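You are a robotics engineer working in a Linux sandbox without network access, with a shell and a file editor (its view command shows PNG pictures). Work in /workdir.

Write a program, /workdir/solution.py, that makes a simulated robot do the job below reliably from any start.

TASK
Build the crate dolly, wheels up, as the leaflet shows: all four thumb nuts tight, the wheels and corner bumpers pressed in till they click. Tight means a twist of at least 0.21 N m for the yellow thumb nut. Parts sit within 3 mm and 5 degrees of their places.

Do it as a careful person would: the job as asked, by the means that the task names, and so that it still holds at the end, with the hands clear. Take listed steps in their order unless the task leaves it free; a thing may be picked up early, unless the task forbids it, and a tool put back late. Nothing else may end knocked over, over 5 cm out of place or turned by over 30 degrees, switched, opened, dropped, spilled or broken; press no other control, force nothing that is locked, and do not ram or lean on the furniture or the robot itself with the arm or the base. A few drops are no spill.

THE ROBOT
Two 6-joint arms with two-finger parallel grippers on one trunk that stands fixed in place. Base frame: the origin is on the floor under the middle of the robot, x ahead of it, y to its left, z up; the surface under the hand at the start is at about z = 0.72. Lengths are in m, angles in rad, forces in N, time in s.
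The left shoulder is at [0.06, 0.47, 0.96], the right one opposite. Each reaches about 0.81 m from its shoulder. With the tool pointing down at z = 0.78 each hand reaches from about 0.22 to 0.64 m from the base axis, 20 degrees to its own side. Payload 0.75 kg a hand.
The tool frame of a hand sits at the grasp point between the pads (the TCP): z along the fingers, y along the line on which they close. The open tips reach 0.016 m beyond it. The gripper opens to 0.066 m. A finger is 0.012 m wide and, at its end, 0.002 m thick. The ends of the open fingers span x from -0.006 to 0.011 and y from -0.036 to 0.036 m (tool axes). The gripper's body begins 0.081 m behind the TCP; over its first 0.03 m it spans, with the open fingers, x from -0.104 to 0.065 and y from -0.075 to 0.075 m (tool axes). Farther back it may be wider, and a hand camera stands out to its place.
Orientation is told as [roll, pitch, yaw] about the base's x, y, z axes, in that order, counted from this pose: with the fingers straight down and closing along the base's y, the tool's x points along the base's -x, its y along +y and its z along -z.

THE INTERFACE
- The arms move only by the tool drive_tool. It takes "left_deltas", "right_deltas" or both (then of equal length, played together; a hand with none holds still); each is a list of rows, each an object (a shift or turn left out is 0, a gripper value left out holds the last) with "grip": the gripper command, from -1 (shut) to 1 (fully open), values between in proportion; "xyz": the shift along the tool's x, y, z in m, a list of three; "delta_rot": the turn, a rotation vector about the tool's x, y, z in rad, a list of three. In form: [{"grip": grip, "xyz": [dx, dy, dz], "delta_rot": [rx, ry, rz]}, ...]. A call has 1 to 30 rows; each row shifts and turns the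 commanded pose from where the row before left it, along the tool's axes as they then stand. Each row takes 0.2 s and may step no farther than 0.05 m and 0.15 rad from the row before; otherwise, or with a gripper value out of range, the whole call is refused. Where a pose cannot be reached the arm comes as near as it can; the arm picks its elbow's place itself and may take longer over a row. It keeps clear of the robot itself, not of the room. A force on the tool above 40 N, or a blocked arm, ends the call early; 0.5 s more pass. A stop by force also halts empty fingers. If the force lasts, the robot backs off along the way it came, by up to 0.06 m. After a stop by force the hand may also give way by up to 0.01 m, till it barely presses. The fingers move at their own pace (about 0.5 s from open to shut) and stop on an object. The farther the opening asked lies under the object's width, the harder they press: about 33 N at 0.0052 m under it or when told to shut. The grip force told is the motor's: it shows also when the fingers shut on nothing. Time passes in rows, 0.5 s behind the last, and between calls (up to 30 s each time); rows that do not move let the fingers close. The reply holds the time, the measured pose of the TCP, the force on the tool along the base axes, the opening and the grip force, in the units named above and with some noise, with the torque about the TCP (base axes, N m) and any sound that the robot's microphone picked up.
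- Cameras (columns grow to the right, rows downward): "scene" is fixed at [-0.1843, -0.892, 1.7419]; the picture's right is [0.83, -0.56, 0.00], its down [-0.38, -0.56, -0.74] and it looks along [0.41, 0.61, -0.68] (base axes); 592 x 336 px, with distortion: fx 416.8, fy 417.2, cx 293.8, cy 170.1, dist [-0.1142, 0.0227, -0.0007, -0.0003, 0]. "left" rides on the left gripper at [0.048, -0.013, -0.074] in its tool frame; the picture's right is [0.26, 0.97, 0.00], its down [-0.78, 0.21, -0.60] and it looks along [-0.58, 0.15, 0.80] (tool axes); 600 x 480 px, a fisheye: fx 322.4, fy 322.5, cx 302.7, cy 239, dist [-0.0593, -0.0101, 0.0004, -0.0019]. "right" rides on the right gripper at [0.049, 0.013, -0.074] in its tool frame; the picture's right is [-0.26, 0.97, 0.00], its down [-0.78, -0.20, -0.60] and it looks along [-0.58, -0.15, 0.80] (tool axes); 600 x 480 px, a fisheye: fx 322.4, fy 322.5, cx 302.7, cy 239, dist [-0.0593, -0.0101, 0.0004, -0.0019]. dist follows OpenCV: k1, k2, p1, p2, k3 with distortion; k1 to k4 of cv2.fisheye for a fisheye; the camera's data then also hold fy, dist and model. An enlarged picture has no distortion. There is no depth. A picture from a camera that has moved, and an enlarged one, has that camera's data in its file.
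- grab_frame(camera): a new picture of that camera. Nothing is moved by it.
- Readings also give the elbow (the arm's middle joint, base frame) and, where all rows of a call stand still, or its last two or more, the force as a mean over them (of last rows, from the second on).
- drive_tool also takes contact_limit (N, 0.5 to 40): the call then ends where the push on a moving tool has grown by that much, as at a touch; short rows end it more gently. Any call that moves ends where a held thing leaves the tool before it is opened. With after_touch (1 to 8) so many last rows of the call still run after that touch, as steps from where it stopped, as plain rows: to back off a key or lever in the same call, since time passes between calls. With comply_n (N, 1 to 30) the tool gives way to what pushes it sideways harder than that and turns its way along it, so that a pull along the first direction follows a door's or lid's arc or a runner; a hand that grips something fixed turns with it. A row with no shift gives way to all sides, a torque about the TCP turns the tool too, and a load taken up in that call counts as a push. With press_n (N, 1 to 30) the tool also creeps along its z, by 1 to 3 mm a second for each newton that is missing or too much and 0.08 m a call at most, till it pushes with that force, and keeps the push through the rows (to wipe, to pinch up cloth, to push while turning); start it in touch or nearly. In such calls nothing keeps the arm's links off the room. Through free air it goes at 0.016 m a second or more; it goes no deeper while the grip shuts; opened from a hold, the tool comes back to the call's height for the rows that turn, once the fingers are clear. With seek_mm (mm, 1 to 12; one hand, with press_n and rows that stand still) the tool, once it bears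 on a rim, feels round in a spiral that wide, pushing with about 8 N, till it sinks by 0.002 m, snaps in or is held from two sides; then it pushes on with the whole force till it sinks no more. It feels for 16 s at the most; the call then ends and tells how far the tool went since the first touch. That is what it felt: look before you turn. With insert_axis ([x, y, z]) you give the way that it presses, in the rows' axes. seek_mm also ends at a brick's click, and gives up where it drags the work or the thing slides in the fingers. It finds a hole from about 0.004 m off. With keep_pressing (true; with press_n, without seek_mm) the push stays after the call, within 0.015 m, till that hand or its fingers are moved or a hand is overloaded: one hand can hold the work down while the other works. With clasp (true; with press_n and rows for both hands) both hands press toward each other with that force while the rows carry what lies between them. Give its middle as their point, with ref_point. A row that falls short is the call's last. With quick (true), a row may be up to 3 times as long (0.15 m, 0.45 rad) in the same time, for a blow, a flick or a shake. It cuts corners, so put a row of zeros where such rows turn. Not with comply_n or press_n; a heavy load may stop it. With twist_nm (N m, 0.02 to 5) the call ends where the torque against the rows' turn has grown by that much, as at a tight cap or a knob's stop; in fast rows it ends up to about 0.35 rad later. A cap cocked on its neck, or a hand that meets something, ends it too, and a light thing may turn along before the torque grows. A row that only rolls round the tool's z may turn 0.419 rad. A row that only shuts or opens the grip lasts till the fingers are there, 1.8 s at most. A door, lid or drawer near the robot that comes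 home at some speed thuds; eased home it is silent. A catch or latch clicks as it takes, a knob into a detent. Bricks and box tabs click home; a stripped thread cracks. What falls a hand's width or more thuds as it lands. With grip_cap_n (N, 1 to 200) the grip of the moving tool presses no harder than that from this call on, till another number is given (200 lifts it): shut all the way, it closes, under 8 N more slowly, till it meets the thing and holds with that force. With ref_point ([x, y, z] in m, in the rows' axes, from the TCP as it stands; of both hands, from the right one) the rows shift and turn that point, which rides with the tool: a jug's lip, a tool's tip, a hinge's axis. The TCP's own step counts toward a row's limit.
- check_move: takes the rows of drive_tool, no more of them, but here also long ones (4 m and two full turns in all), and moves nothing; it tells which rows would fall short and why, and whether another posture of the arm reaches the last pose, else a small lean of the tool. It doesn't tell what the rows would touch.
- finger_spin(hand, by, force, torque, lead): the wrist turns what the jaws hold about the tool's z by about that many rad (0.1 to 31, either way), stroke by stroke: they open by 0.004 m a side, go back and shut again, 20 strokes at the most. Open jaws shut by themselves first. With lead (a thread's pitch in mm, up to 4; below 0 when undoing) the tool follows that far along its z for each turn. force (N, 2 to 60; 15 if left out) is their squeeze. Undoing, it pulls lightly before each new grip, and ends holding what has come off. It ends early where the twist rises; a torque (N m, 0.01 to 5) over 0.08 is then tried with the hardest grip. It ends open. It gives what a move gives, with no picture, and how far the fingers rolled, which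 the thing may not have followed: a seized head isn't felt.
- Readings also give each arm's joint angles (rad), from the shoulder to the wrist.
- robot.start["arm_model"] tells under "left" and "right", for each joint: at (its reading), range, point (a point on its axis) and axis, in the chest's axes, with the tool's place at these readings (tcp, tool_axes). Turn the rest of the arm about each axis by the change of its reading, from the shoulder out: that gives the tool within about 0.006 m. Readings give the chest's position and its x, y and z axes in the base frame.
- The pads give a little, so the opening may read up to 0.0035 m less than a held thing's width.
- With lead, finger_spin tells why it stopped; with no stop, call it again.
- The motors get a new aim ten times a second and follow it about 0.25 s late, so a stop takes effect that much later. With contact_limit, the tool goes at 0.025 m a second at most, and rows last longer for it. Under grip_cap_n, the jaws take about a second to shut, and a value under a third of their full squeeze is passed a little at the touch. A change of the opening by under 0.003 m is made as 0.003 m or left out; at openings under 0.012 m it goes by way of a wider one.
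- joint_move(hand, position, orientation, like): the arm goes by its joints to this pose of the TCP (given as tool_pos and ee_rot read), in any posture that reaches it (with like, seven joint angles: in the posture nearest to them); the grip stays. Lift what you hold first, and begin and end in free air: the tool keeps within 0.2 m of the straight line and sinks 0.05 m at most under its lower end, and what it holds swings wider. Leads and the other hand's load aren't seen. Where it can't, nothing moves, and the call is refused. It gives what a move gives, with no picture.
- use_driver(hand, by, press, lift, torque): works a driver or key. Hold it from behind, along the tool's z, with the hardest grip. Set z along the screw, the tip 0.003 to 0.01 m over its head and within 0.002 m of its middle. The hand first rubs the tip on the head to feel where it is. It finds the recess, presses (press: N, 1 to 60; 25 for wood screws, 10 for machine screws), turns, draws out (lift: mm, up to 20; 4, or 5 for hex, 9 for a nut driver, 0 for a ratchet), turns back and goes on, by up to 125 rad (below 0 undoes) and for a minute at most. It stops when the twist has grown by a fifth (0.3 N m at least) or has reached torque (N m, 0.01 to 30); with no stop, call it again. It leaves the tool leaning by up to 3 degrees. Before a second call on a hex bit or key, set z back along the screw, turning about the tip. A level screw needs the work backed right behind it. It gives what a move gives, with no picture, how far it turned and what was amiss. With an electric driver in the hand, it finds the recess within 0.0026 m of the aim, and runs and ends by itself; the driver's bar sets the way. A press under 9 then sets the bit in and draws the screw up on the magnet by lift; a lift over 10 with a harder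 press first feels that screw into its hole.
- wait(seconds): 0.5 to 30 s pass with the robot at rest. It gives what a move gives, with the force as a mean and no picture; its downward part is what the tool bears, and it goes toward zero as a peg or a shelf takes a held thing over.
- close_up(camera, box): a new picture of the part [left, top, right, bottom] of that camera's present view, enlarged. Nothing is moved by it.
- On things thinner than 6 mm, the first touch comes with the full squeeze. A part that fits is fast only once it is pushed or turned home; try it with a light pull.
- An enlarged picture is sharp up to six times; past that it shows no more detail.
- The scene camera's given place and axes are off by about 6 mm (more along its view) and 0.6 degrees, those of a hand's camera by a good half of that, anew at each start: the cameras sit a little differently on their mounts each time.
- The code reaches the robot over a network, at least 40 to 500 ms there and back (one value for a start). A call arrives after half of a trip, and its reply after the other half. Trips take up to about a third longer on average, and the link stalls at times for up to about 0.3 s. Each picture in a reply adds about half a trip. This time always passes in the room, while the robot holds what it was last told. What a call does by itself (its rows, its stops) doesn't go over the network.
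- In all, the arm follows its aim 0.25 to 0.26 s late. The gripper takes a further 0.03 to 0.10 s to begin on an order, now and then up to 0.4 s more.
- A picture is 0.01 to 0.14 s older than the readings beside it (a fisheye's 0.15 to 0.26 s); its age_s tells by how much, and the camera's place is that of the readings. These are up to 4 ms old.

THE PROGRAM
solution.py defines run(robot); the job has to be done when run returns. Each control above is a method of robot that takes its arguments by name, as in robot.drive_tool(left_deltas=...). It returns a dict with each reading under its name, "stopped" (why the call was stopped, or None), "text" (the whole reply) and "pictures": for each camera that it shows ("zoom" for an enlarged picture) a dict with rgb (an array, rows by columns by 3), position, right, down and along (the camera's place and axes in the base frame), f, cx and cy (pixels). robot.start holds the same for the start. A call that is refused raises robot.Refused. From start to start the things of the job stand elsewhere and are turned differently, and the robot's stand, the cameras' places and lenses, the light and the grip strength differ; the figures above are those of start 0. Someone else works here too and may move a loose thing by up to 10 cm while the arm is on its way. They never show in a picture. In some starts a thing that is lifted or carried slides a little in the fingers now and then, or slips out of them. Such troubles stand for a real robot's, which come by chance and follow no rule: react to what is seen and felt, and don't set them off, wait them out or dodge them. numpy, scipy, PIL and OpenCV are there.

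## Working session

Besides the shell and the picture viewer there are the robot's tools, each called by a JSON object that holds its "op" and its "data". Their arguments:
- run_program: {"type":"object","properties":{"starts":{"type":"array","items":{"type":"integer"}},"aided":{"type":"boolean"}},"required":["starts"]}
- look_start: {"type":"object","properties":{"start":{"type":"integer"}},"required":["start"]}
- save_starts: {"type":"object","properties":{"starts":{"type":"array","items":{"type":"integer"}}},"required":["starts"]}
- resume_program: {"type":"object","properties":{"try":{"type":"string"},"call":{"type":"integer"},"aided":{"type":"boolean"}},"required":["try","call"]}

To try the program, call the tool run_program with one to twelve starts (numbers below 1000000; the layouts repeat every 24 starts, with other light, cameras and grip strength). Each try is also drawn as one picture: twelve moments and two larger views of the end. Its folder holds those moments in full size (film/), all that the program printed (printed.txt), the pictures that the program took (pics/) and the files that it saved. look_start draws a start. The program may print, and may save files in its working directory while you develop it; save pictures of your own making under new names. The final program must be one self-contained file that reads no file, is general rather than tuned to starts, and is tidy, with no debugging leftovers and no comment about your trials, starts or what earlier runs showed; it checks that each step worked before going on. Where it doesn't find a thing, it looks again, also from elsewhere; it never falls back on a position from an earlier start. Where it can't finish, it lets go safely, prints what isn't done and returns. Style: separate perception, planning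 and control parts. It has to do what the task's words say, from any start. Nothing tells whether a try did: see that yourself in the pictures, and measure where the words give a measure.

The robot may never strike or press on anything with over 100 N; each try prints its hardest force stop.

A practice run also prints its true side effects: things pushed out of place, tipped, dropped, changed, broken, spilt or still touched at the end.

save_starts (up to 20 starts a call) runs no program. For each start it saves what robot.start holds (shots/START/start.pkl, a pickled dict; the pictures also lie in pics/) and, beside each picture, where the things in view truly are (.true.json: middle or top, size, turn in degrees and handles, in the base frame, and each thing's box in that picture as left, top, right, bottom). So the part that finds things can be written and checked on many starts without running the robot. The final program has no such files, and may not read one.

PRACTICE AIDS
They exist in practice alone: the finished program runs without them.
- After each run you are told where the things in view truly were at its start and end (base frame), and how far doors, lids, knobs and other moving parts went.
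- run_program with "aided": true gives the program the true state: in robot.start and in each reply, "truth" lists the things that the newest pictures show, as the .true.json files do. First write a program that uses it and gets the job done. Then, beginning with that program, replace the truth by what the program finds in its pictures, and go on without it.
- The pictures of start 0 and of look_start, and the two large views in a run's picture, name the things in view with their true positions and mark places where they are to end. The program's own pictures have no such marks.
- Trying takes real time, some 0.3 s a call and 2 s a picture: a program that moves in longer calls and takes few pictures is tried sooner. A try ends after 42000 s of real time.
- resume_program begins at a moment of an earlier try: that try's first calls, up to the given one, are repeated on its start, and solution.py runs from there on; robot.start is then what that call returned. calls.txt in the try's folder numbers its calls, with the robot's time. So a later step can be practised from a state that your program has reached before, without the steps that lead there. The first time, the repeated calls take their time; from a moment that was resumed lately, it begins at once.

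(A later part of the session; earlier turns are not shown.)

```bash
cd /workdir; cat src/p9_work.py
```

```text
from p6_sight import *
from p8_plan import *
from contextlib import contextmanager, suppress
# ======================================================================
# Control: the skills
# ======================================================================

class Mover:
    """Takes the hands through free air, one at a time while the other waits at its side."""

    def __init__(self, rig, world):
        self.rig, self.world = rig, world

    def parking(self, hand):
        return tool_pose(0, 0, (0.3, math.copysign(0.5, hand.chain.shoulder[1]), 0.94))

    def park(self, hand):
        if not hand.parked:
            self.go(hand, self.parking(hand))
            hand.parked = True

    def go(self, hand, goal):
        relief, hand.parked = Relief(self.world), False
        tools = route(hand, hand.tool, goal, relief)
        if not tools:
            legs = route(hand, hand.tool, self.parking(hand), relief), route(hand, self.parking(hand), goal, relief)
            if not all(legs):
                raise Trouble("there is no free way for the hand")
            tools = legs[0] + legs[1]
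        hand.trim *= 0.5
        hand.follow(tools, still=2)
        if np.linalg.norm(hand.miss(goal)[:3]) > 14 * MM:
            note("LARGE MISS", hand.miss(goal) * 1000)  #D
            hand.restart()
        note("go", hand.side, len(tools), goal[:3, 3] * 1000, "lean %.0f" % (angle_between(goal[:3, 2], -EZ) / DEG), "q", hand.q * 10, "miss", hand.miss(goal) * 1000)  #D

    def travel(self, hand, goal):
        self.park(hand.other)
        self.go(hand, goal)

    def hover(self, hand, goal):
        """Travel to a pose from which the hand is to go down."""
        goal = within_reach(hand.chain, goal)
        self.travel(hand, goal)
        hand.settle(goal, within=3.5 * MM, turn_within=0.04, tries=3)

    def rise(self, hand, height):
        hand.move(within_reach(hand.chain, shifted(hand.tool, height * EZ)), step=0.008, free=False)


class Skill:
    PEG_WIDTH, PEG_OPENING = 11.4 * MM, 30 * MM

    def __init__(self, rig, world, sight, mover):
        self.rig, self.world, self.sight, self.mover = rig, world, sight, mover

    def touched_deck(self, hard=False):
        """The deck lies loose: it may have slid a little, or rocked on the blocks."""
        self.rig.belief.loosen("deck", spreads(2, 0.4, 0.008, 0.012) if hard else spreads(0.7, 0.1, 0.002, 0.004))

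    def verify(self, hand, seat, rise):
        """The pose on the deck of the seat's part, which must show there at about this height."""
        try:
            view = self.sight.look_at_deck(hand)
            frame, support = self.sight.refit(view, seat.part, spreads(1, 2, 0.015, 0.015),
                                              self.world.deck @ shifted(seat.local, rise * EZ))
            local = inverse(self.world.deck) @ frame
            note("  verify", seat.kind, seat.name, np.array(seat.misfit(local)) * 1000)  #D
            if support < Sight.GONE or not seat.holds(local):
                raise Trouble(f"the {seat} is not on its seat")
        except Trouble:
            self.world.lose(seat.part)
            raise
        return local

    def reach_peg(self, hand, pitch):
        """Bring the open jaws round the near peg on the hand's side."""
        def goal(rise):
            return self.world.deck @ shifted(peg_hold(hand, pitch), rise * EZ)

        hand.grip(self.PEG_OPENING)
        self.mover.go(hand, within_reach(hand.chain, goal(HOVER)))
        self.sight.look_at_deck(hand)
        hand.move(goal(16 * MM), step=0.008)
        self.sight.look_at_deck(hand)
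        hand.settle(goal(14 * MM), within=1.2 * MM, tries=3)
        hand.move(goal(0), step=0.004)
        hand.settle(goal(0), within=1 * MM, tries=2)

    def holds_peg(self, hand):
        return abs(hand.width - self.PEG_WIDTH) < 3 * MM


class Carrying(Skill):
    """Picks a part up and puts it on a seat or down at a spot."""

    ENTRIES = {"brace": STUD_HEIGHT, "fork": STUD_HEIGHT - BRACE_THICKNESS, "wheel": 34 * MM, "bumper": PEG_HEIGHT,
               "nut": STUD_HEIGHT - BRACE_THICKNESS - PLATE_THICKNESS}
    TRIES = {"brace": (8, 0.7), "fork": (8, 0.6), "nut": (12, 0.4), "wheel": (4, 0.7), "bumper": (4, 0.7)}
    TAIL_HOLE = np.array([0, STUD - PIN, 0])
    SQUEEZES = {"bumper": 13}
    BRACE_FALL, LAG = 4.5 * MM, 3.5 * MM

    def run(self, step):
        self.pick(step.hand, step.part, step.grip, step.turn)
        if step.seat:
            self.insert(step.hand, step.seat)
        else:
            self.put_down(step.hand, step.spot)

    def pick(self, hand, part, grip, turn):
        def goal(rise=0.0):
            return shifted(self.world.frame(part) @ PICK_TURNS[part.kind][turn] @ grip.tool, rise * EZ)

        def find(within):
            if not self.sight.locate(self.sight.look(hand), part, within):
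                self.world.miss(part)
                raise Trouble(f"the {part.kind} is no longer there")
            if pose_costs(hand, part.kind, goal()[None], grip.fingers, relief, slack=4 * MM)[0] == np.inf:
                raise Trouble(f"the {part.kind} lies otherwise than it seemed")

        relief, skewed = Relief(self.world, [part]), turn >= len(SYMMETRIES[part.kind])
        hand.grip(grip.opening + 8 * MM * skewed)
        self.mover.hover(hand, goal(HOVER))
        find(4)
        hand.move(goal(16 * MM), step=0.01)
        find(1.5)
        hand.settle(goal(12 * MM), within=1.2 * MM, weights=(1, 1, 0.4), tries=3)
        hand.move(goal(), step=0.004)
        hand.settle(goal(), within=1 * MM, tries=2)
        note("  at grip", hand.miss(goal()) * 1000)  #D
        hand.grip(0, self.SQUEEZES.get(part.kind, FULL_SQUEEZE))
        note("  gripped", hand.width * 1000, hand.squeeze)  #D
        if not -(7.5 if part.kind == "bumper" else 4) * MM < hand.width - grip.width < (6 if skewed else 1.5) * MM:
            part.score, part.tumbled = 0.8 * part.score, True
            if hand.width < 1 * MM or part.score < 0.5 * LOOKS[part.kind].shown:
                self.world.miss(part)
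            self.let_go(hand, grip.opening)
            raise Trouble(f"the fingers did not close on the {part.kind}")
        self.world.put(part, (hand.tool if skewed else goal()) @ inverse(grip.tool), hand.side)
        part.local[:3, 3] -= EY * carry(part.local, MIDDLES[part.kind] * (0, 0, 1))[1]
        hand.load, hand.held_width, part.width = part, min(hand.width, grip.width), grip.width
        self.mover.rise(hand, 30 * MM)

    def let_go(self, hand, opening):
        """Open the jaws, no further than there is room for them, and rise."""
        height = 52 * MM if hand.load and hand.load.kind == "wheel" else 35 * MM
        hand.release(opening)
        hand.load = None
        if hand.width < opening - 4 * MM:
            note("  WEDGED", hand.width * 1000)  #D
            hand.release(hand.width + 0.3 * MM)
        self.mover.rise(hand, height)

    def turned_for(self, hand, place):
        """Of the poses of the load that look the same at this seat or spot, that which suits the hand best."""
        part = hand.load
        costs = place_costs(hand, part.kind, self.world, place, Relief(self.world),
                            [Grip(inverse(part.local), part.width)], slack=4 * MM)[0]
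        if costs.min() == np.inf:
            raise Trouble(f"the {part.kind} cannot be put there as it is held")
        return place.local @ SYMMETRIES[part.kind][costs.argmin()]

    def check_hold(self, hand, goal, within):
        """Look at the load and the deck, and make sure that the load can go on as it is now held."""
        part, held = hand.load, hand.load.local
        view = self.sight.look_at_deck(hand)
        hand.check_load()
        if not self.sight.locate_load(view, within):
            raise Trouble(f"the {part.kind} does not show in the hand")
        if np.linalg.norm(twist_between(held, part.local)[3:]) > 0.15:
            note("  SWUNG", twist_between(held, part.local) * 1000)  #D
            self.mover.rise(hand, 18 * MM)
        fingers = finger_points(hand.width)
        if pose_costs(hand, part.kind, goal(0)[None], fingers, Relief(self.world), slack=5 * MM)[0] == np.inf:
            raise Trouble(f"the {part.kind} has slid too far in the hand")

    def approach(self, hand, place):
        """Bring the load over a seat or a spot; gives the tool's pose for any height over that."""
        local = self.turned_for(hand, place)

        def goal(rise):
            return self.world.carrier_frame(place.carrier) @ shifted(local, rise * EZ) @ inverse(hand.load.local)

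        self.mover.hover(hand, goal(HOVER))
        return goal

    def insert(self, hand, seat):
        """Try round the seat in a growing spiral, and against the drift that the misses show.

        A fork is aimed a little short, as a tail that catches swings up between the pads and slides outwards.
        """
        def aimed(rise):
            return shifted(goal(rise), self.world.deck[:3, :3] @ (offset - drift))

        part, self.rig.clicked = hand.load, False
        entry, rest = self.ENTRIES[seat.kind], UNFASTENED[seat.kind] * (seat.kind == "nut")
        tries, spacing = self.TRIES[seat.kind]
        drift = -0.4 * MM * seat.local[:3, 1] * (seat.kind == "fork")
        goal = self.approach(hand, seat)
        self.check_hold(hand, goal, 3)
        for attempt in range(tries):
            offset = spacing * MM * math.sqrt(attempt) * about_z(2.4 * attempt)[:, 0]
            hand.move(aimed(entry + 5 * MM), step=0.006, free=not attempt)
            self.check_hold(hand, goal, 1.5 if attempt else 0.8)
            if not self.line_up(hand, aimed, seat):
                continue
            if self.enter(hand, aimed, seat, rest):
                break
            note("  MISS", attempt, "offset", offset * 1000, "drift", drift * 1000, "landing", self.landing(part, seat) * 1000)  #D
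            drift = np.clip(drift + 0.4 * (self.landing(part, seat) - offset) * (1, 1, 0), -1.5 * MM, 1.5 * MM)
        else:
            raise Trouble(f"the {seat} does not go on")
        self.world.seat(part, seat, rest)
        self.let_go(hand, part.width + 13 * MM)
        seat.done |= seat.kind in PRESS_OPENINGS and self.rig.heard_click()
        self.touched_deck(hard=seat.kind in PRESS_OPENINGS)
        self.verify(hand, seat, rest)

    def on_deck(self, part):
        return inverse(self.world.deck) @ self.world.frame(part)

    def landing(self, part, seat):
        """On the deck: how far the hole that goes on first is from its place."""
        hole = self.TAIL_HOLE * (seat.kind == "fork")
        return carry(self.on_deck(part), hole) - carry(seat.local, hole)

    def line_up(self, hand, goal, seat):
        """Settle just over the seat; tells whether the load is near enough to go down."""
        tool = goal(self.ENTRIES[seat.kind] + 2.3 * MM)
        point = carry(hand.load.local, self.TAIL_HOLE * (seat.kind == "fork"))
        hand.settle(tool, within=0.6 * MM, turn_within=0.01, weights=(1, 1, 0.3), tries=6, point=point)
        note("  lined up", hand.miss(tool, point) * 1000)  #D
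        return np.linalg.norm(hand.miss(tool, point)[:2]) < 2 * MM

    def is_down(self, part, seat):
        """Whether the load is at its rest, or will sink to it when let go."""
        falls = (0, self.BRACE_FALL * (seat.kind == "brace"))
        return (seat.kind in PRESS_OPENINGS and self.rig.clicked
                or any(seat.holds(shifted(self.on_deck(part), -fall * EZ), 1.8) for fall in falls))

    def enter(self, hand, goal, seat, rest):
        """Go down from just over the seat; tells whether the load got there."""
        height = self.ENTRIES[seat.kind]
        if seat.kind == "fork":
            if not self.hook_tail(hand, goal, seat):
                return False
            height -= 5 * MM
        self.lower(hand, goal, seat, height - 5.5 * MM, rest)
        try:
            self.check_hold(hand, goal, 1.5)
        except Trouble:
            if not self.is_down(hand.load, seat):
                raise
        note("  down", np.array(seat.misfit(self.on_deck(hand.load))) * 1000, hand.force)  #D
        return self.is_down(hand.load, seat)

    def hook_tail(self, hand, goal, seat):
        """Sway the hole in a fork's tail down over its stud; tells whether it went on."""
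        frame, entry = self.world.deck @ seat.local, self.ENTRIES["fork"]
        depths = np.arange(-1, 7.1, 0.5)
        sways = np.interp(depths, (2, 3, 4.5, 6, 7), (0, 1.3, -1.3, 1.3, 0)) * MM / (PIN - STUD)
        hand.follow([twisted(goal(entry - depth * MM), np.r_[0, 0, 0, sway * frame[:3, 2]], frame[:3, 3])
                     for depth, sway in zip(depths, sways)], free=False)
        self.touched_deck()
        self.check_hold(hand, goal, 1.6)
        landing = self.landing(hand.load, seat)
        note("  hooked", landing * 1000, np.array(seat.misfit(self.on_deck(hand.load))) * 1000, hand.force)  #D
        return landing[2] < entry - 2.2 * MM and math.hypot(*landing[:2]) < 3 * MM

    def lower(self, hand, goal, seat, first, rest):
        """Go down in stages as far as the load follows; for a wheel or a bumper that does not, feel for the way in."""
        def lag(rise):
            return self.on_deck(hand.load)[2, 3] - seat.local[2, 3] - rise

        last = rest - 3 * MM
        for rise in np.linspace(first, last, math.ceil((first - last) / (8 * MM)) + 1):
            if lag(rise) > 0:
                hand.move(goal(rise), step=0.002, free=False)
            note("  lower", rise * 1000, "lag", lag(rise) * 1000, hand.force)  #D
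            if seat.kind in PRESS_OPENINGS and lag(max(rise, rest)) > self.LAG and not self.is_down(hand.load, seat):
                hand.seek(-self.world.deck[:3, 2])
                note("  SEEK", lag(rise) * 1000, (self.on_deck(hand.load) - seat.local)[:2, 3] * 1000, hand.force)  #D
                self.touched_deck(hard=True)
                if lag(max(rise, rest)) < self.LAG:
                    dragged = self.landing(hand.load, seat) * (1, 1, 0)
                    self.rig.belief.frames["deck"] = self.world.deck @ pose(0.7 * dragged)
                if self.is_down(hand.load, seat):
                    break
            if lag(max(rise, rest)) > self.LAG:
                break
        self.touched_deck()

    def put_down(self, hand, spot):
        part = hand.load
        goal = self.approach(hand, spot)
        view = self.sight.look_at_deck(hand) if spot.carrier == "deck" else self.sight.look(hand)
        hand.check_load()
        self.sight.locate_load(view, 3)
        if strain(hand.chain, goal(0), 5 * MM) == np.inf:
            raise Trouble(f"the {part.kind} has slid too far in the hand")
        hand.move(goal(10 * MM), step=0.008)
        hand.settle(goal(8 * MM), within=1.2 * MM, weights=(1, 1, 0.4), tries=3)
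        hand.move(goal(-2 * MM), step=0.003, free=False)
        self.world.put(part, self.world.frame(part), spot.carrier)
        part.regrips += 1
        self.let_go(hand, part.width + 13 * MM)
        if not self.sight.locate(self.sight.look(hand), part, 3):
            self.world.lose(part)

    def abandon(self, hand):
        """Lower the load, turned as it is, at the lowest place nearby, and let go."""
        part, relief = hand.load, Relief(self.world)
        points = hand_points(hand)
        shifts = table_grid(0.02, (-0.1, -0.1), (0.11, 0.11)).reshape(-1, 3) * (1, 1, 0)
        tools = np.array([shifted(hand.tool, shift) for shift in shifts])
        tools[:, 2, 3] -= relief.gaps(tools, points, Relief.ROOMY)
        fitting = np.isfinite(strain(hand.chain, tools, 6 * MM)) & self.world.over_mat(tools[:, :3, 3], -0.03)
        tool = tools[np.argmin(tools[:, 2, 3] + 0.1 * np.linalg.norm(shifts, axis=1) + ~fitting)]
        with suppress(Trouble):
            self.mover.travel(hand, within_reach(hand.chain, shifted(tool, 25 * MM * EZ)))
        with suppress(Trouble):
            hand.move(shifted(hand.tool, -relief.gaps(hand.tool, points, Relief.TIGHT) * EZ), step=0.005, free=False)
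        self.world.lose(part)
        self.let_go(hand, part.width + 13 * MM)


class Nudging(Skill):
    """Pushes a part that cannot be gripped as it lies, with the shut fingers."""

    def run(self, step):
        hand, part = step.hand, step.part
        hand.grip(FULL_WIDTH)
        self.mover.hover(hand, shifted(self.world.frame(part) @ step.start, HOVER * EZ))
        if not self.sight.locate(self.sight.look(hand), part, 4):
            self.world.miss(part)
            raise Trouble(f"the {part.kind} is no longer there")
        try:
            self.push(hand, self.world.frame(part) @ step.start, self.world.frame(part) @ step.end)
        finally:
            self.world.lose(part)

    def push(self, hand, start, end):
        hand.grip(0)
        hand.move(shifted(start, 15 * MM * EZ), step=0.008)
        hand.settle(shifted(start, 12 * MM * EZ), within=1.5 * MM, tries=3)
        hand.move(start, step=0.004)
        hand.move(end, step=0.003, free=False)
        self.touched_deck(hard=True)
        self.mover.rise(hand, 50 * MM)


class Screwing(Skill):
    """Runs a nut down with the wrist, stroke by stroke, till the wrist feels it grow tight."""

    PITCH, WIDTH, OPENING, UNSURE = 1.25 * MM, 28.5 * MM, 42 * MM, 2.2 * MM
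    ROLL, LONG_STEP, SHORT_STEP = 2.7, 0.3, 0.08
    SEATED = 0.2
    TIGHT = {1: 0.48, 2: 0.41, 4: 0.36, 7: 0.31}
    steadied, roll = False, 0.0

    def run(self, step):
        hand, seat = step.hand, step.seat
        hand.grip(self.OPENING)
        self.mover.hover(hand, self.tool(hand, seat, -self.ROLL, HOVER))
        with self.steadying(hand.other, step.peg_pitch):
            self.run_home(hand, seat)

    @contextmanager
    def steadying(self, helper, pitch):
        """Meanwhile the other hand keeps the deck from turning, if it can get at a peg."""
        self.steadied = False
        if pitch is not None:
            self.reach_peg(helper, pitch)
            helper.grip(0)
            self.steadied = self.holds_peg(helper)
            note("  steadied", helper.width * 1000, helper.force)  #D
            self.touched_deck()
        try:
            yield
        finally:
            if pitch is not None:
                note("  helper", helper.width * 1000, helper.force, helper.miss(self.world.deck @ peg_hold(helper, pitch)) * 1000)  #D
                helper.release(self.PEG_OPENING)
                self.mover.rise(helper, 35 * MM)
                self.touched_deck()

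    def run_home(self, hand, seat):
        self.measure(hand, seat)
        hand.move(self.tool(hand, seat, -self.ROLL, 14 * MM), step=0.01)
        height, stalls = self.measure(hand, seat), 0
        hand.settle(self.tool(hand, seat, -self.ROLL, 12 * MM), within=1.5 * MM, weights=(1, 1, 0.4), tries=3)
        hand.move(self.tool(hand, seat, -self.ROLL), step=0.004)
        while stalls < 3 and not self.stroke(hand, seat, height):
            if strain(hand.chain, self.tool(hand, seat, 0.0), 1 * MM) == np.inf:
                self.mover.rise(hand, 35 * MM)
                raise Trouble("the deck has crept out of reach")
            hand.settle(self.tool(hand, seat, self.roll), within=2.5 * MM, turn_within=0.2, tries=2)
            hand.follow(self.turning(hand, seat, self.roll, -self.ROLL), quick=True)
            before, height = height, self.measure(hand, seat)
            stalls += before - height < 0.25 * self.PITCH
        self.mover.rise(hand, 35 * MM)
        seat.leeway += 0.5 * MM
        if stalls == 3 or self.measure(hand, seat) > 1.8 * MM + seat.leeway:
            seat.part.twists = []
            raise Trouble(f"the {seat} does not run home")
        seat.done = True

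    def measure(self, hand, seat):
        """How far the nut still is above its seat."""
        local = self.verify(hand, seat, seat.misfit(seat.part.local)[1])
        seat.part.local = shifted(seat.local, max(0, seat.misfit(local)[1]) * EZ)
        return seat.misfit(local)[1]

    def tool(self, hand, seat, roll, rise=0.0):
        """The tool round the nut, with the last joint at this angle."""
        frame = self.world.deck @ shifted(seat.part.local, rise * EZ)
        return frame @ spinning_pose((hand.chain.solve(frame @ spinning_pose(0))[5] - roll) / DEG)

    def turning(self, hand, seat, start, end, sink=0.0):
        shares = np.linspace(0, 1, math.ceil(abs(end - start) / 0.4) + 1)[1:]
        return [self.tool(hand, seat, start + share * (end - start), -sink * share) for share in shares]

    def holds_nut(self, hand, seat):
        miss = hand.miss(self.tool(hand, seat, self.roll))
        return abs(hand.width - self.WIDTH) < 1.7 * MM and np.linalg.norm(miss[:3]) < 5 * MM

    def stroke(self, hand, seat, height):
        """Grip the nut and turn it, at one go as far as it is sure to run free; tells whether it is tight."""
        free = np.clip((height - self.UNSURE) / self.PITCH * 2 * math.pi - self.ROLL, -self.ROLL, self.ROLL)
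        hand.settle(self.tool(hand, seat, -self.ROLL), within=0.9 * MM, turn_within=0.015, tries=3)
        hand.grip(0)
        note("  on nut", hand.width * 1000, hand.miss(self.tool(hand, seat, -self.ROLL)) * 1000)  #D
        self.roll = -self.ROLL
        try:
            if not self.holds_nut(hand, seat):
                note("  BAD GRIP")  #D
                return False
            if free > -self.ROLL:
                hand.follow(self.turning(hand, seat, -self.ROLL, free, 1 * MM), free=False, force=-2 * EZ, quick=True)
                note("  free", free, hand.miss(self.tool(hand, seat, free)) * 1000, hand.force, -hand.torque[2] * -1)  #D
            self.roll = free
            return self.tighten(hand, seat)
        finally:
            hand.release(self.OPENING)
            self.touched_deck(hard=free < self.ROLL and not self.steadied)

    def tighten(self, hand, seat):
        """Turn on by feel till the stroke ends or the pads slip; tells whether the nut is tight.

        The hand bears down on a deck that is not held.
        """
        twists, deck, turned = seat.part.twists, self.world.deck, 0.0
        step, width = self.SHORT_STEP, hand.width
        while self.roll < self.ROLL:
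            self.roll = min(self.roll + step, self.ROLL)
            weight = 4 if self.steadied else 10 + 8 * ramp(turned, 0.01, 0.05)
            hand.follow([self.tool(hand, seat, self.roll, -1 * MM)], free=False, force=-weight * EZ)
            twists.append(-hand.torque @ hand.tool[:3, 2])
            note("  turn %.2f lag %.0f twist %.2f" % (self.roll, (hand.goal - hand.q)[5] * 1000, twists[-1]), hand.force, hand.width * 1000, hand.miss(self.tool(hand, seat, self.roll))[:3] * 1000)  #D
            if twists[-1] > self.SEATED and not self.steadied:
                self.touched_deck()
                self.rig.belief.loosen_about("deck", self.world.frame(seat.part)[:3, 3], 0.3 * step)
                self.sight.look_at_deck(hand)
                turned = -twist_between(deck, self.world.deck)[5]
                note("  turned", turned * 1000)  #D
            if self.is_tight(twists, turned):
                return True
            if hand.width < width - 1.3 * MM:
                note("  SLIPPED")  #D
                return False
            step = self.SHORT_STEP if max(twists[-2:]) > self.SEATED else self.LONG_STEP
        return False

    def is_tight(self, twists, turned):
        """By the hardest twists felt, or by the deck's going round with the nut."""
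        return (any(np.greater(twists, twist).sum() >= count for count, twist in self.TIGHT.items())
                or turned > 0.06 and max(twists) > 0.39 - 0.7 * turned)


class Pressing(Skill):
    """Presses a wheel or a bumper home with the fingertips till it clicks."""

    FORCES = (10, 17, 23, 28, 32, 36)
    MOST_FORCE, MOST_PRESSES = 33, 3

    def run(self, step):
        hand, seat = step.hand, step.seat

        def goal(rise):
            return self.world.deck @ pose(seat.local[:3, 3] + rise * EZ) @ step.tool

        hand.grip(PRESS_OPENINGS[seat.kind])
        self.mover.hover(hand, goal(20 * MM))
        rise = seat.misfit(self.verify(hand, seat, 0.0))[1]
        hand.settle(goal(max(5 * MM, rise + 2 * MM)), within=1 * MM, weights=(1, 1, 0.4), tries=4)
        clicked_before = self.rig.heard_click()
        hand.move(goal(0), step=0.003, free=False)
        for force in self.FORCES:
            hand.follow([goal(0)], free=False, force=-force * self.world.deck[:3, 2], point=(TIP_MIDDLE, 0, TIP))
            note("  press", force, hand.force, hand.torque, "miss", hand.miss(goal(0), (TIP_MIDDLE, 0, TIP)) * 1000, int(self.rig.clicked))  #D
            if self.rig.clicked or hand.force[2] > self.MOST_FORCE:
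                break
        try:
            hand.move(goal(0), step=0.01, free=False)
            self.mover.rise(hand, 25 * MM)
        finally:
            seat.done = self.rig.heard_click() or clicked_before
            self.touched_deck(hard=True)
        if not seat.done:
            seat.silent_presses += 1
            seat.done = seat.silent_presses >= self.MOST_PRESSES
            raise Trouble(f"the {seat} has not clicked")


class Shifting(Skill):
    """Moves the deck with both hands by its near pegs, with that edge raised over the blocks."""

    TILT = 0.11

    def run(self, step):
        world, hands = self.world, list(self.rig.hands.values())
        for hand in hands:
            self.mover.park(hand)
        for hand in hands:
            self.reach_peg(hand, step.pitch)
        self.rig.drive({hand: [] for hand in hands}, 0, 0)
        note("  pegs", [hand.width * 1000 for hand in hands])  #D
        holds = {hand: inverse(world.deck) @ hand.tool for hand in hands}
        start = self.station(holds)
        try:
            if not all(map(self.holds_peg, hands)):
                raise Trouble("the fingers did not close on the pegs")
            self.lead(holds, lifted_deck(start, self.TILT), 0.004)
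            self.lead(holds, lifted_deck(step.station, self.TILT), 0.006)
            self.lead(holds, lifted_deck(2 * np.array(step.station) - self.station(holds), self.TILT), 0.002)
        finally:
            self.set_down(holds)

    def station(self, holds):
        """Where the deck is on the mat, by the hands that hold it."""
        decks = [inverse(self.world.mat) @ hand.tool @ inverse(hold) for hand, hold in holds.items()]
        return np.mean(decks, axis=0)[:2, 3]

    def lead(self, holds, local, step):
        frames = line(self.world.deck, self.world.mat @ local, step, 0.012)
        self.rig.belief.frames["deck"] = frames[-1]
        self.rig.drive({hand: hand.aims([frame @ hold for frame in frames]) for hand, hold in holds.items()})
        note("  lead", self.station(holds) * 1000, [(hand.miss(frames[-1] @ hold) * 1000, hand.force) for hand, hold in holds.items()])  #D

    def set_down(self, holds):
        bearers = {hand: hold for hand, hold in holds.items() if self.holds_peg(hand)}
        station = self.station(bearers or holds)
        resting = resting_deck(station)
        if bearers:
            self.lead(bearers, twisted(resting, np.r_[0, 0, -1 * MM, 0, 0, 0]), 0.004)
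        self.rig.drive({hand: [hand.relaxed()] for hand in holds}, 1, self.PEG_OPENING)
        self.rig.belief.place("deck", self.world.mat @ resting, spreads(3, 1, 0.012, 0.01))
        for hand in holds:
            self.mover.rise(hand, 50 * MM)
        for hand in holds:
            self.sight.look_at_deck(hand)
        note("  deck at", twist_between(resting, inverse(self.world.mat) @ self.world.deck) * 1000, "from", station * 1000)  #D
```

```bash
cd /workdir; cat src/p7_room.py
```

```text
from p0_base import *
from p1b_kit import *
from p2_kin import *
from p4b_world import *
# ======================================================================
# Planning: the room that the hand needs, and ways to hold the parts
# ======================================================================


def outline_points(corners, spacing):
    """Points along a closed outline."""
    corners = np.asarray(corners, float)
    return np.vstack([np.linspace(a, b, math.ceil(np.linalg.norm(b - a) / spacing), endpoint=False)
                      for a, b in zip(corners, np.roll(corners, -1, axis=0))])


def frame_points(x, y, z, spacing):
    return outline_points([(x[0], y[0], z), (x[1], y[0], z), (x[1], y[1], z), (x[0], y[1], z)], spacing)


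def finger_points(width, levels=(15.7, 11, 6, 0, -7, -15, -25, -35, -48, -64)):
    sections = np.array([(-64, -29, 29, 7, 34), (-48, -23, 29, 6, 28), (-35, -18, 21, 4.8, 23.3),
                         (15.7, 0.2, 10, 0, 1.8)])
    rings = []
    for z in levels:
        back, front, inner, outer = (np.interp(z, sections[:, 0], column) for column in sections[:, 1:].T)
        rings.append(frame_points((back, front), (inner, outer), z, 6 + (16 - z) / 12))
    one = millimetres(np.vstack(rings)) + (0, width / 2, 0)
    return np.vstack([one, one * (1, -1, 1)])


def body_points(side):
    """The hand behind the fingers: rail, camera, motor, the block at its back, and the wrist."""
    camera = (0, 26) if side == "right" else (-26, 0)
    boxes = [((-20, 16), (-75, 75), (-70, -96)), ((46, 65), camera, (-72, -92)),
             ((-35, 30), (-20, 20), (-110, -150)), ((-104, -66), (-22, 22), (-92, -135))]
    rings = [frame_points(x, y, z, 19) for x, y, levels in boxes for z in levels]
    return millimetres(np.vstack(rings + [circle(38, z, 10) for z in (-170, -200, -225)]))


BODY_POINTS = {side: body_points(side) for side in ("left", "right")}


class Relief:
    """The height of all that is on the table, grown sideways a little, some more, and widely."""

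    CELL = 2 * MM
    LOW, HIGH = np.array([-0.1, -0.9]), np.array([1.0, 0.9])
    TIGHT, ROOMY, WIDE = range(3)

    def __init__(self, world, without=()):
        self.axes = [np.arange(low, high, self.CELL, dtype=np.float32) for low, high in zip(self.LOW, self.HIGH)]
        heights = self.surroundings(world.mat)
        heights[self.axes[0] < TRUNK_FRONT] = TRUNK_TOP
        held = [part for part in world.parts if part.held]
        for body in (world.body("mat"), *world.bodies(without=(*without, *held))):
            for solid in body.shape.solids:
                self.draw(heights, solid, body.frame)
        self.maps = [cv2.dilate(heights, cv2.getStructuringElement(cv2.MORPH_ELLIPSE, (size, size)))
                     for size in (3, 7, 11)]
        x, y = self.grid(inverse(world.mat))
        self.maps[self.WIDE] = np.maximum(self.maps[self.WIDE], np.float32(TABLE_TOP + CLUTTER * (np.abs(y) > 0.48)))
        x, y = self.grid(np.eye(4))
        for chain in world.belief.chains.values():
            self.maps[self.WIDE][np.hypot(x - chain.shoulder[0], y - chain.shoulder[1]) < 0.09] = chain.shoulder[2]

    def grid(self, frame):
        x, y = self.axes[0][:, None], self.axes[1][None, :]
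        return [a * x + b * y + (c * MAT_TOP + d) for a, b, c, d in frame[:2].astype(np.float32)]

    def surroundings(self, mat):
        """The table, with the leaflet and the crates that stand behind the mat and the carton to its right."""
        x, y = self.grid(inverse(mat))
        behind, beside = x - np.where((y > 0.03) & (y < 0.46), 0.208, 0.27), np.minimum(x + 0.09, -0.72 - y)
        return (TABLE_TOP + np.clip(5 * np.maximum(behind, beside), 0, 0.4)).astype(np.float32)

    def draw(self, heights, solid, frame):
        corners = carry(frame, solid.corners)[:, :2]
        low = np.maximum(np.floor((corners.min(0) - self.LOW) / self.CELL).astype(int), 0)
        high = np.maximum(np.ceil((corners.max(0) - self.LOW) / self.CELL).astype(int) + 1, 0)
        window = tuple(slice(a, b) for a, b in zip(low, high))
        x, y = self.axes[0][window[0], None], self.axes[1][None, window[1]]
        top, bottom = np.full(heights[window].shape, np.inf), np.full(heights[window].shape, -np.inf)
        for a, b, c, d in solid.planes @ inverse(frame):
            level = (0.5 * self.CELL * math.hypot(a, b) - d - a * x - b * y) / (c if abs(c) > 1e-6 else 1e-6)
            if c > -1e-6:
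                top = np.minimum(top, level)
            else:
                bottom = np.maximum(bottom, level)
        heights[window] = np.where(top >= bottom, np.maximum(top, heights[window]), heights[window])

    def gaps(self, frames, points, grown):
        """For each frame, the least height of the points that ride on it over what is below them."""
        placed = frames[..., :3, :3] @ points.T + frames[..., :3, 3:]
        rows, columns = (np.clip((placed[..., k, :] - self.LOW[k]) / self.CELL + 0.5, 0, len(self.axes[k]) - 1)
                         .astype(np.int32) for k in (0, 1))
        return (placed[..., 2, :] - self.maps[grown][rows, columns]).min(-1)

    def crowding(self, frames, points, least):
        """A cost for small things that come near others; endless where they would touch."""
        tight, roomy = (self.gaps(frames, points, grown) for grown in (self.TIGHT, self.ROOMY))
        return np.where(tight < least, np.inf, 1.5 * ramp(roomy, least, least - 5 * MM))


def tool_pose(yaw, pitch, tips=(0, 0, 0), depth=0.0):
    """The fingertips pass this point by the depth; a pitch leans the hand to the side of its camera."""
    axes = about_z(yaw * DEG) @ about_y(-pitch * DEG) @ DOWN
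    return pose(tips - axes @ (TIP_MIDDLE, 0, TIP - depth), axes)


class Grip:
    """A way to hold a part: the tool's pose in the part's frame, and the width between the pads."""

    def __init__(self, tool, width, cost=0.0):
        self.tool, self.width, self.cost = tool, width, cost
        self.opening = min(width + 15 * MM, FULL_WIDTH)
        self.fingers = np.vstack([finger_points(self.opening), finger_points(width, (15.7, 11))])


def grip_from_above(yaw, pitch, middle, lowest, width, cost=0.0):
    """The pads lie round this middle, and no corner of a fingertip is lower than told."""
    depth = (middle[2] - lowest - 4.9 * abs(math.sin(pitch * DEG))) / math.cos(pitch * DEG)
    return Grip(tool_pose(yaw, pitch, millimetres(middle), depth * MM), width * MM, cost)


def turning_grips(height, width, depth):
    """Grips for a round part that lies on its side or upside down."""
    return [Grip(tool_pose(0, side * pitch, (0, 0, height * MM), reach * MM), width * MM, 1.0)
            for side in (1, -1) for pitch, reach in ((45, 3), (90, 5), (135, depth))]


def make_grips():
    pitches = (0, 8, 16, 24, 31, 38, 45, -12, -24)
    upright = pose(axes=Z_TO_X.T)
    return {
        "brace": [grip_from_above(-90, pitch, (0, y, 4), 1.5, 39.8, cost)
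                  for y, cost in ((0, 0.5), (23, 0)) for pitch in pitches[:5]],
        "fork": [grip_from_above(yaw, pitch, (0, -3, 27), 20, 32.6, cost)
                 for yaw, cost in ((-90, 0), (90, 1)) for pitch in pitches],
        "nut": [grip_from_above(0, pitch, (0, 0, 11), lowest, 29.4, cost)
                for lowest, cost in ((3, 0), (7, 1.5)) for pitch in pitches] + turning_grips(11, 29.4, 0),
        "bumper": [grip_from_above(0, pitch, (0, 0, 12), lowest, 36, cost)
                   for lowest, cost in ((5, 0), (9, 1.5)) for pitch in pitches] + turning_grips(10.5, 36, 4),
        "wheel": [Grip(upright @ tool_pose(90, 0, (0, 0, reach * MM)), 20.2 * MM, cost)
                  for reach, cost in ((11, 0), (15, 1))]
                 + [Grip(tool_pose(0, pitch, depth=6 * MM), 2 * WHEEL_RADIUS, 0.5) for pitch in range(-85, 91, 5)],
    }


def spins(count):
    return np.array([pose(axes=about_z(2 * math.pi * k / count)) for k in range(count)])


def skews(middle):
    """Small turns of the hand about this point of a part, which the closing jaws then force on the part."""
    return [twisted(np.eye(4), np.array([0, 0, 0, 0, roll, yaw]) * DEG, middle)
            for roll in (-13, 0, 13) for yaw in (-18, 0, 18) if roll or yaw]


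def edge_skews():
    """Turns of the hand about the lower edge of a brace that leans on something, to come at it level."""
    turns = [twisted(np.eye(4), (0, 0, 0, 0, -side * roll * DEG, 0), millimetres((side * 19.9, 0, 4)))
             for side in (1, -1) for roll in (14, 28)]
    return [shifted(frame, rise * EZ) @ spin for frame in turns for rise in (1.5 * MM, 4 * MM) for spin in spins(2)]


def plain_grips(kind):
    """The tool's poses in the usual grips, all round the part."""
    turns = SYMMETRIES[kind][::2 if len(SYMMETRIES[kind]) > 2 else 1]
    return (turns[:, None] @ np.array([grip.tool for grip in GRIPS[kind] if grip.cost < 1])).reshape(-1, 4, 4)


CLUTTER = 45 * MM
GRIPS = make_grips()
SYMMETRIES = {"brace": spins(2), "fork": spins(1), "nut": spins(24), "bumper": spins(24),
              "wheel": np.concatenate([spins(24), spins(24) @ pose(axes=DOWN)])}
PICK_TURNS = dict(SYMMETRIES, fork=np.array([np.eye(4), *skews(millimetres((0, -3, 27)))]),
                  brace=np.array([*spins(2), *edge_skews()]))
PLAIN_GRIPS = {kind: plain_grips(kind) for kind in KINDS}
```

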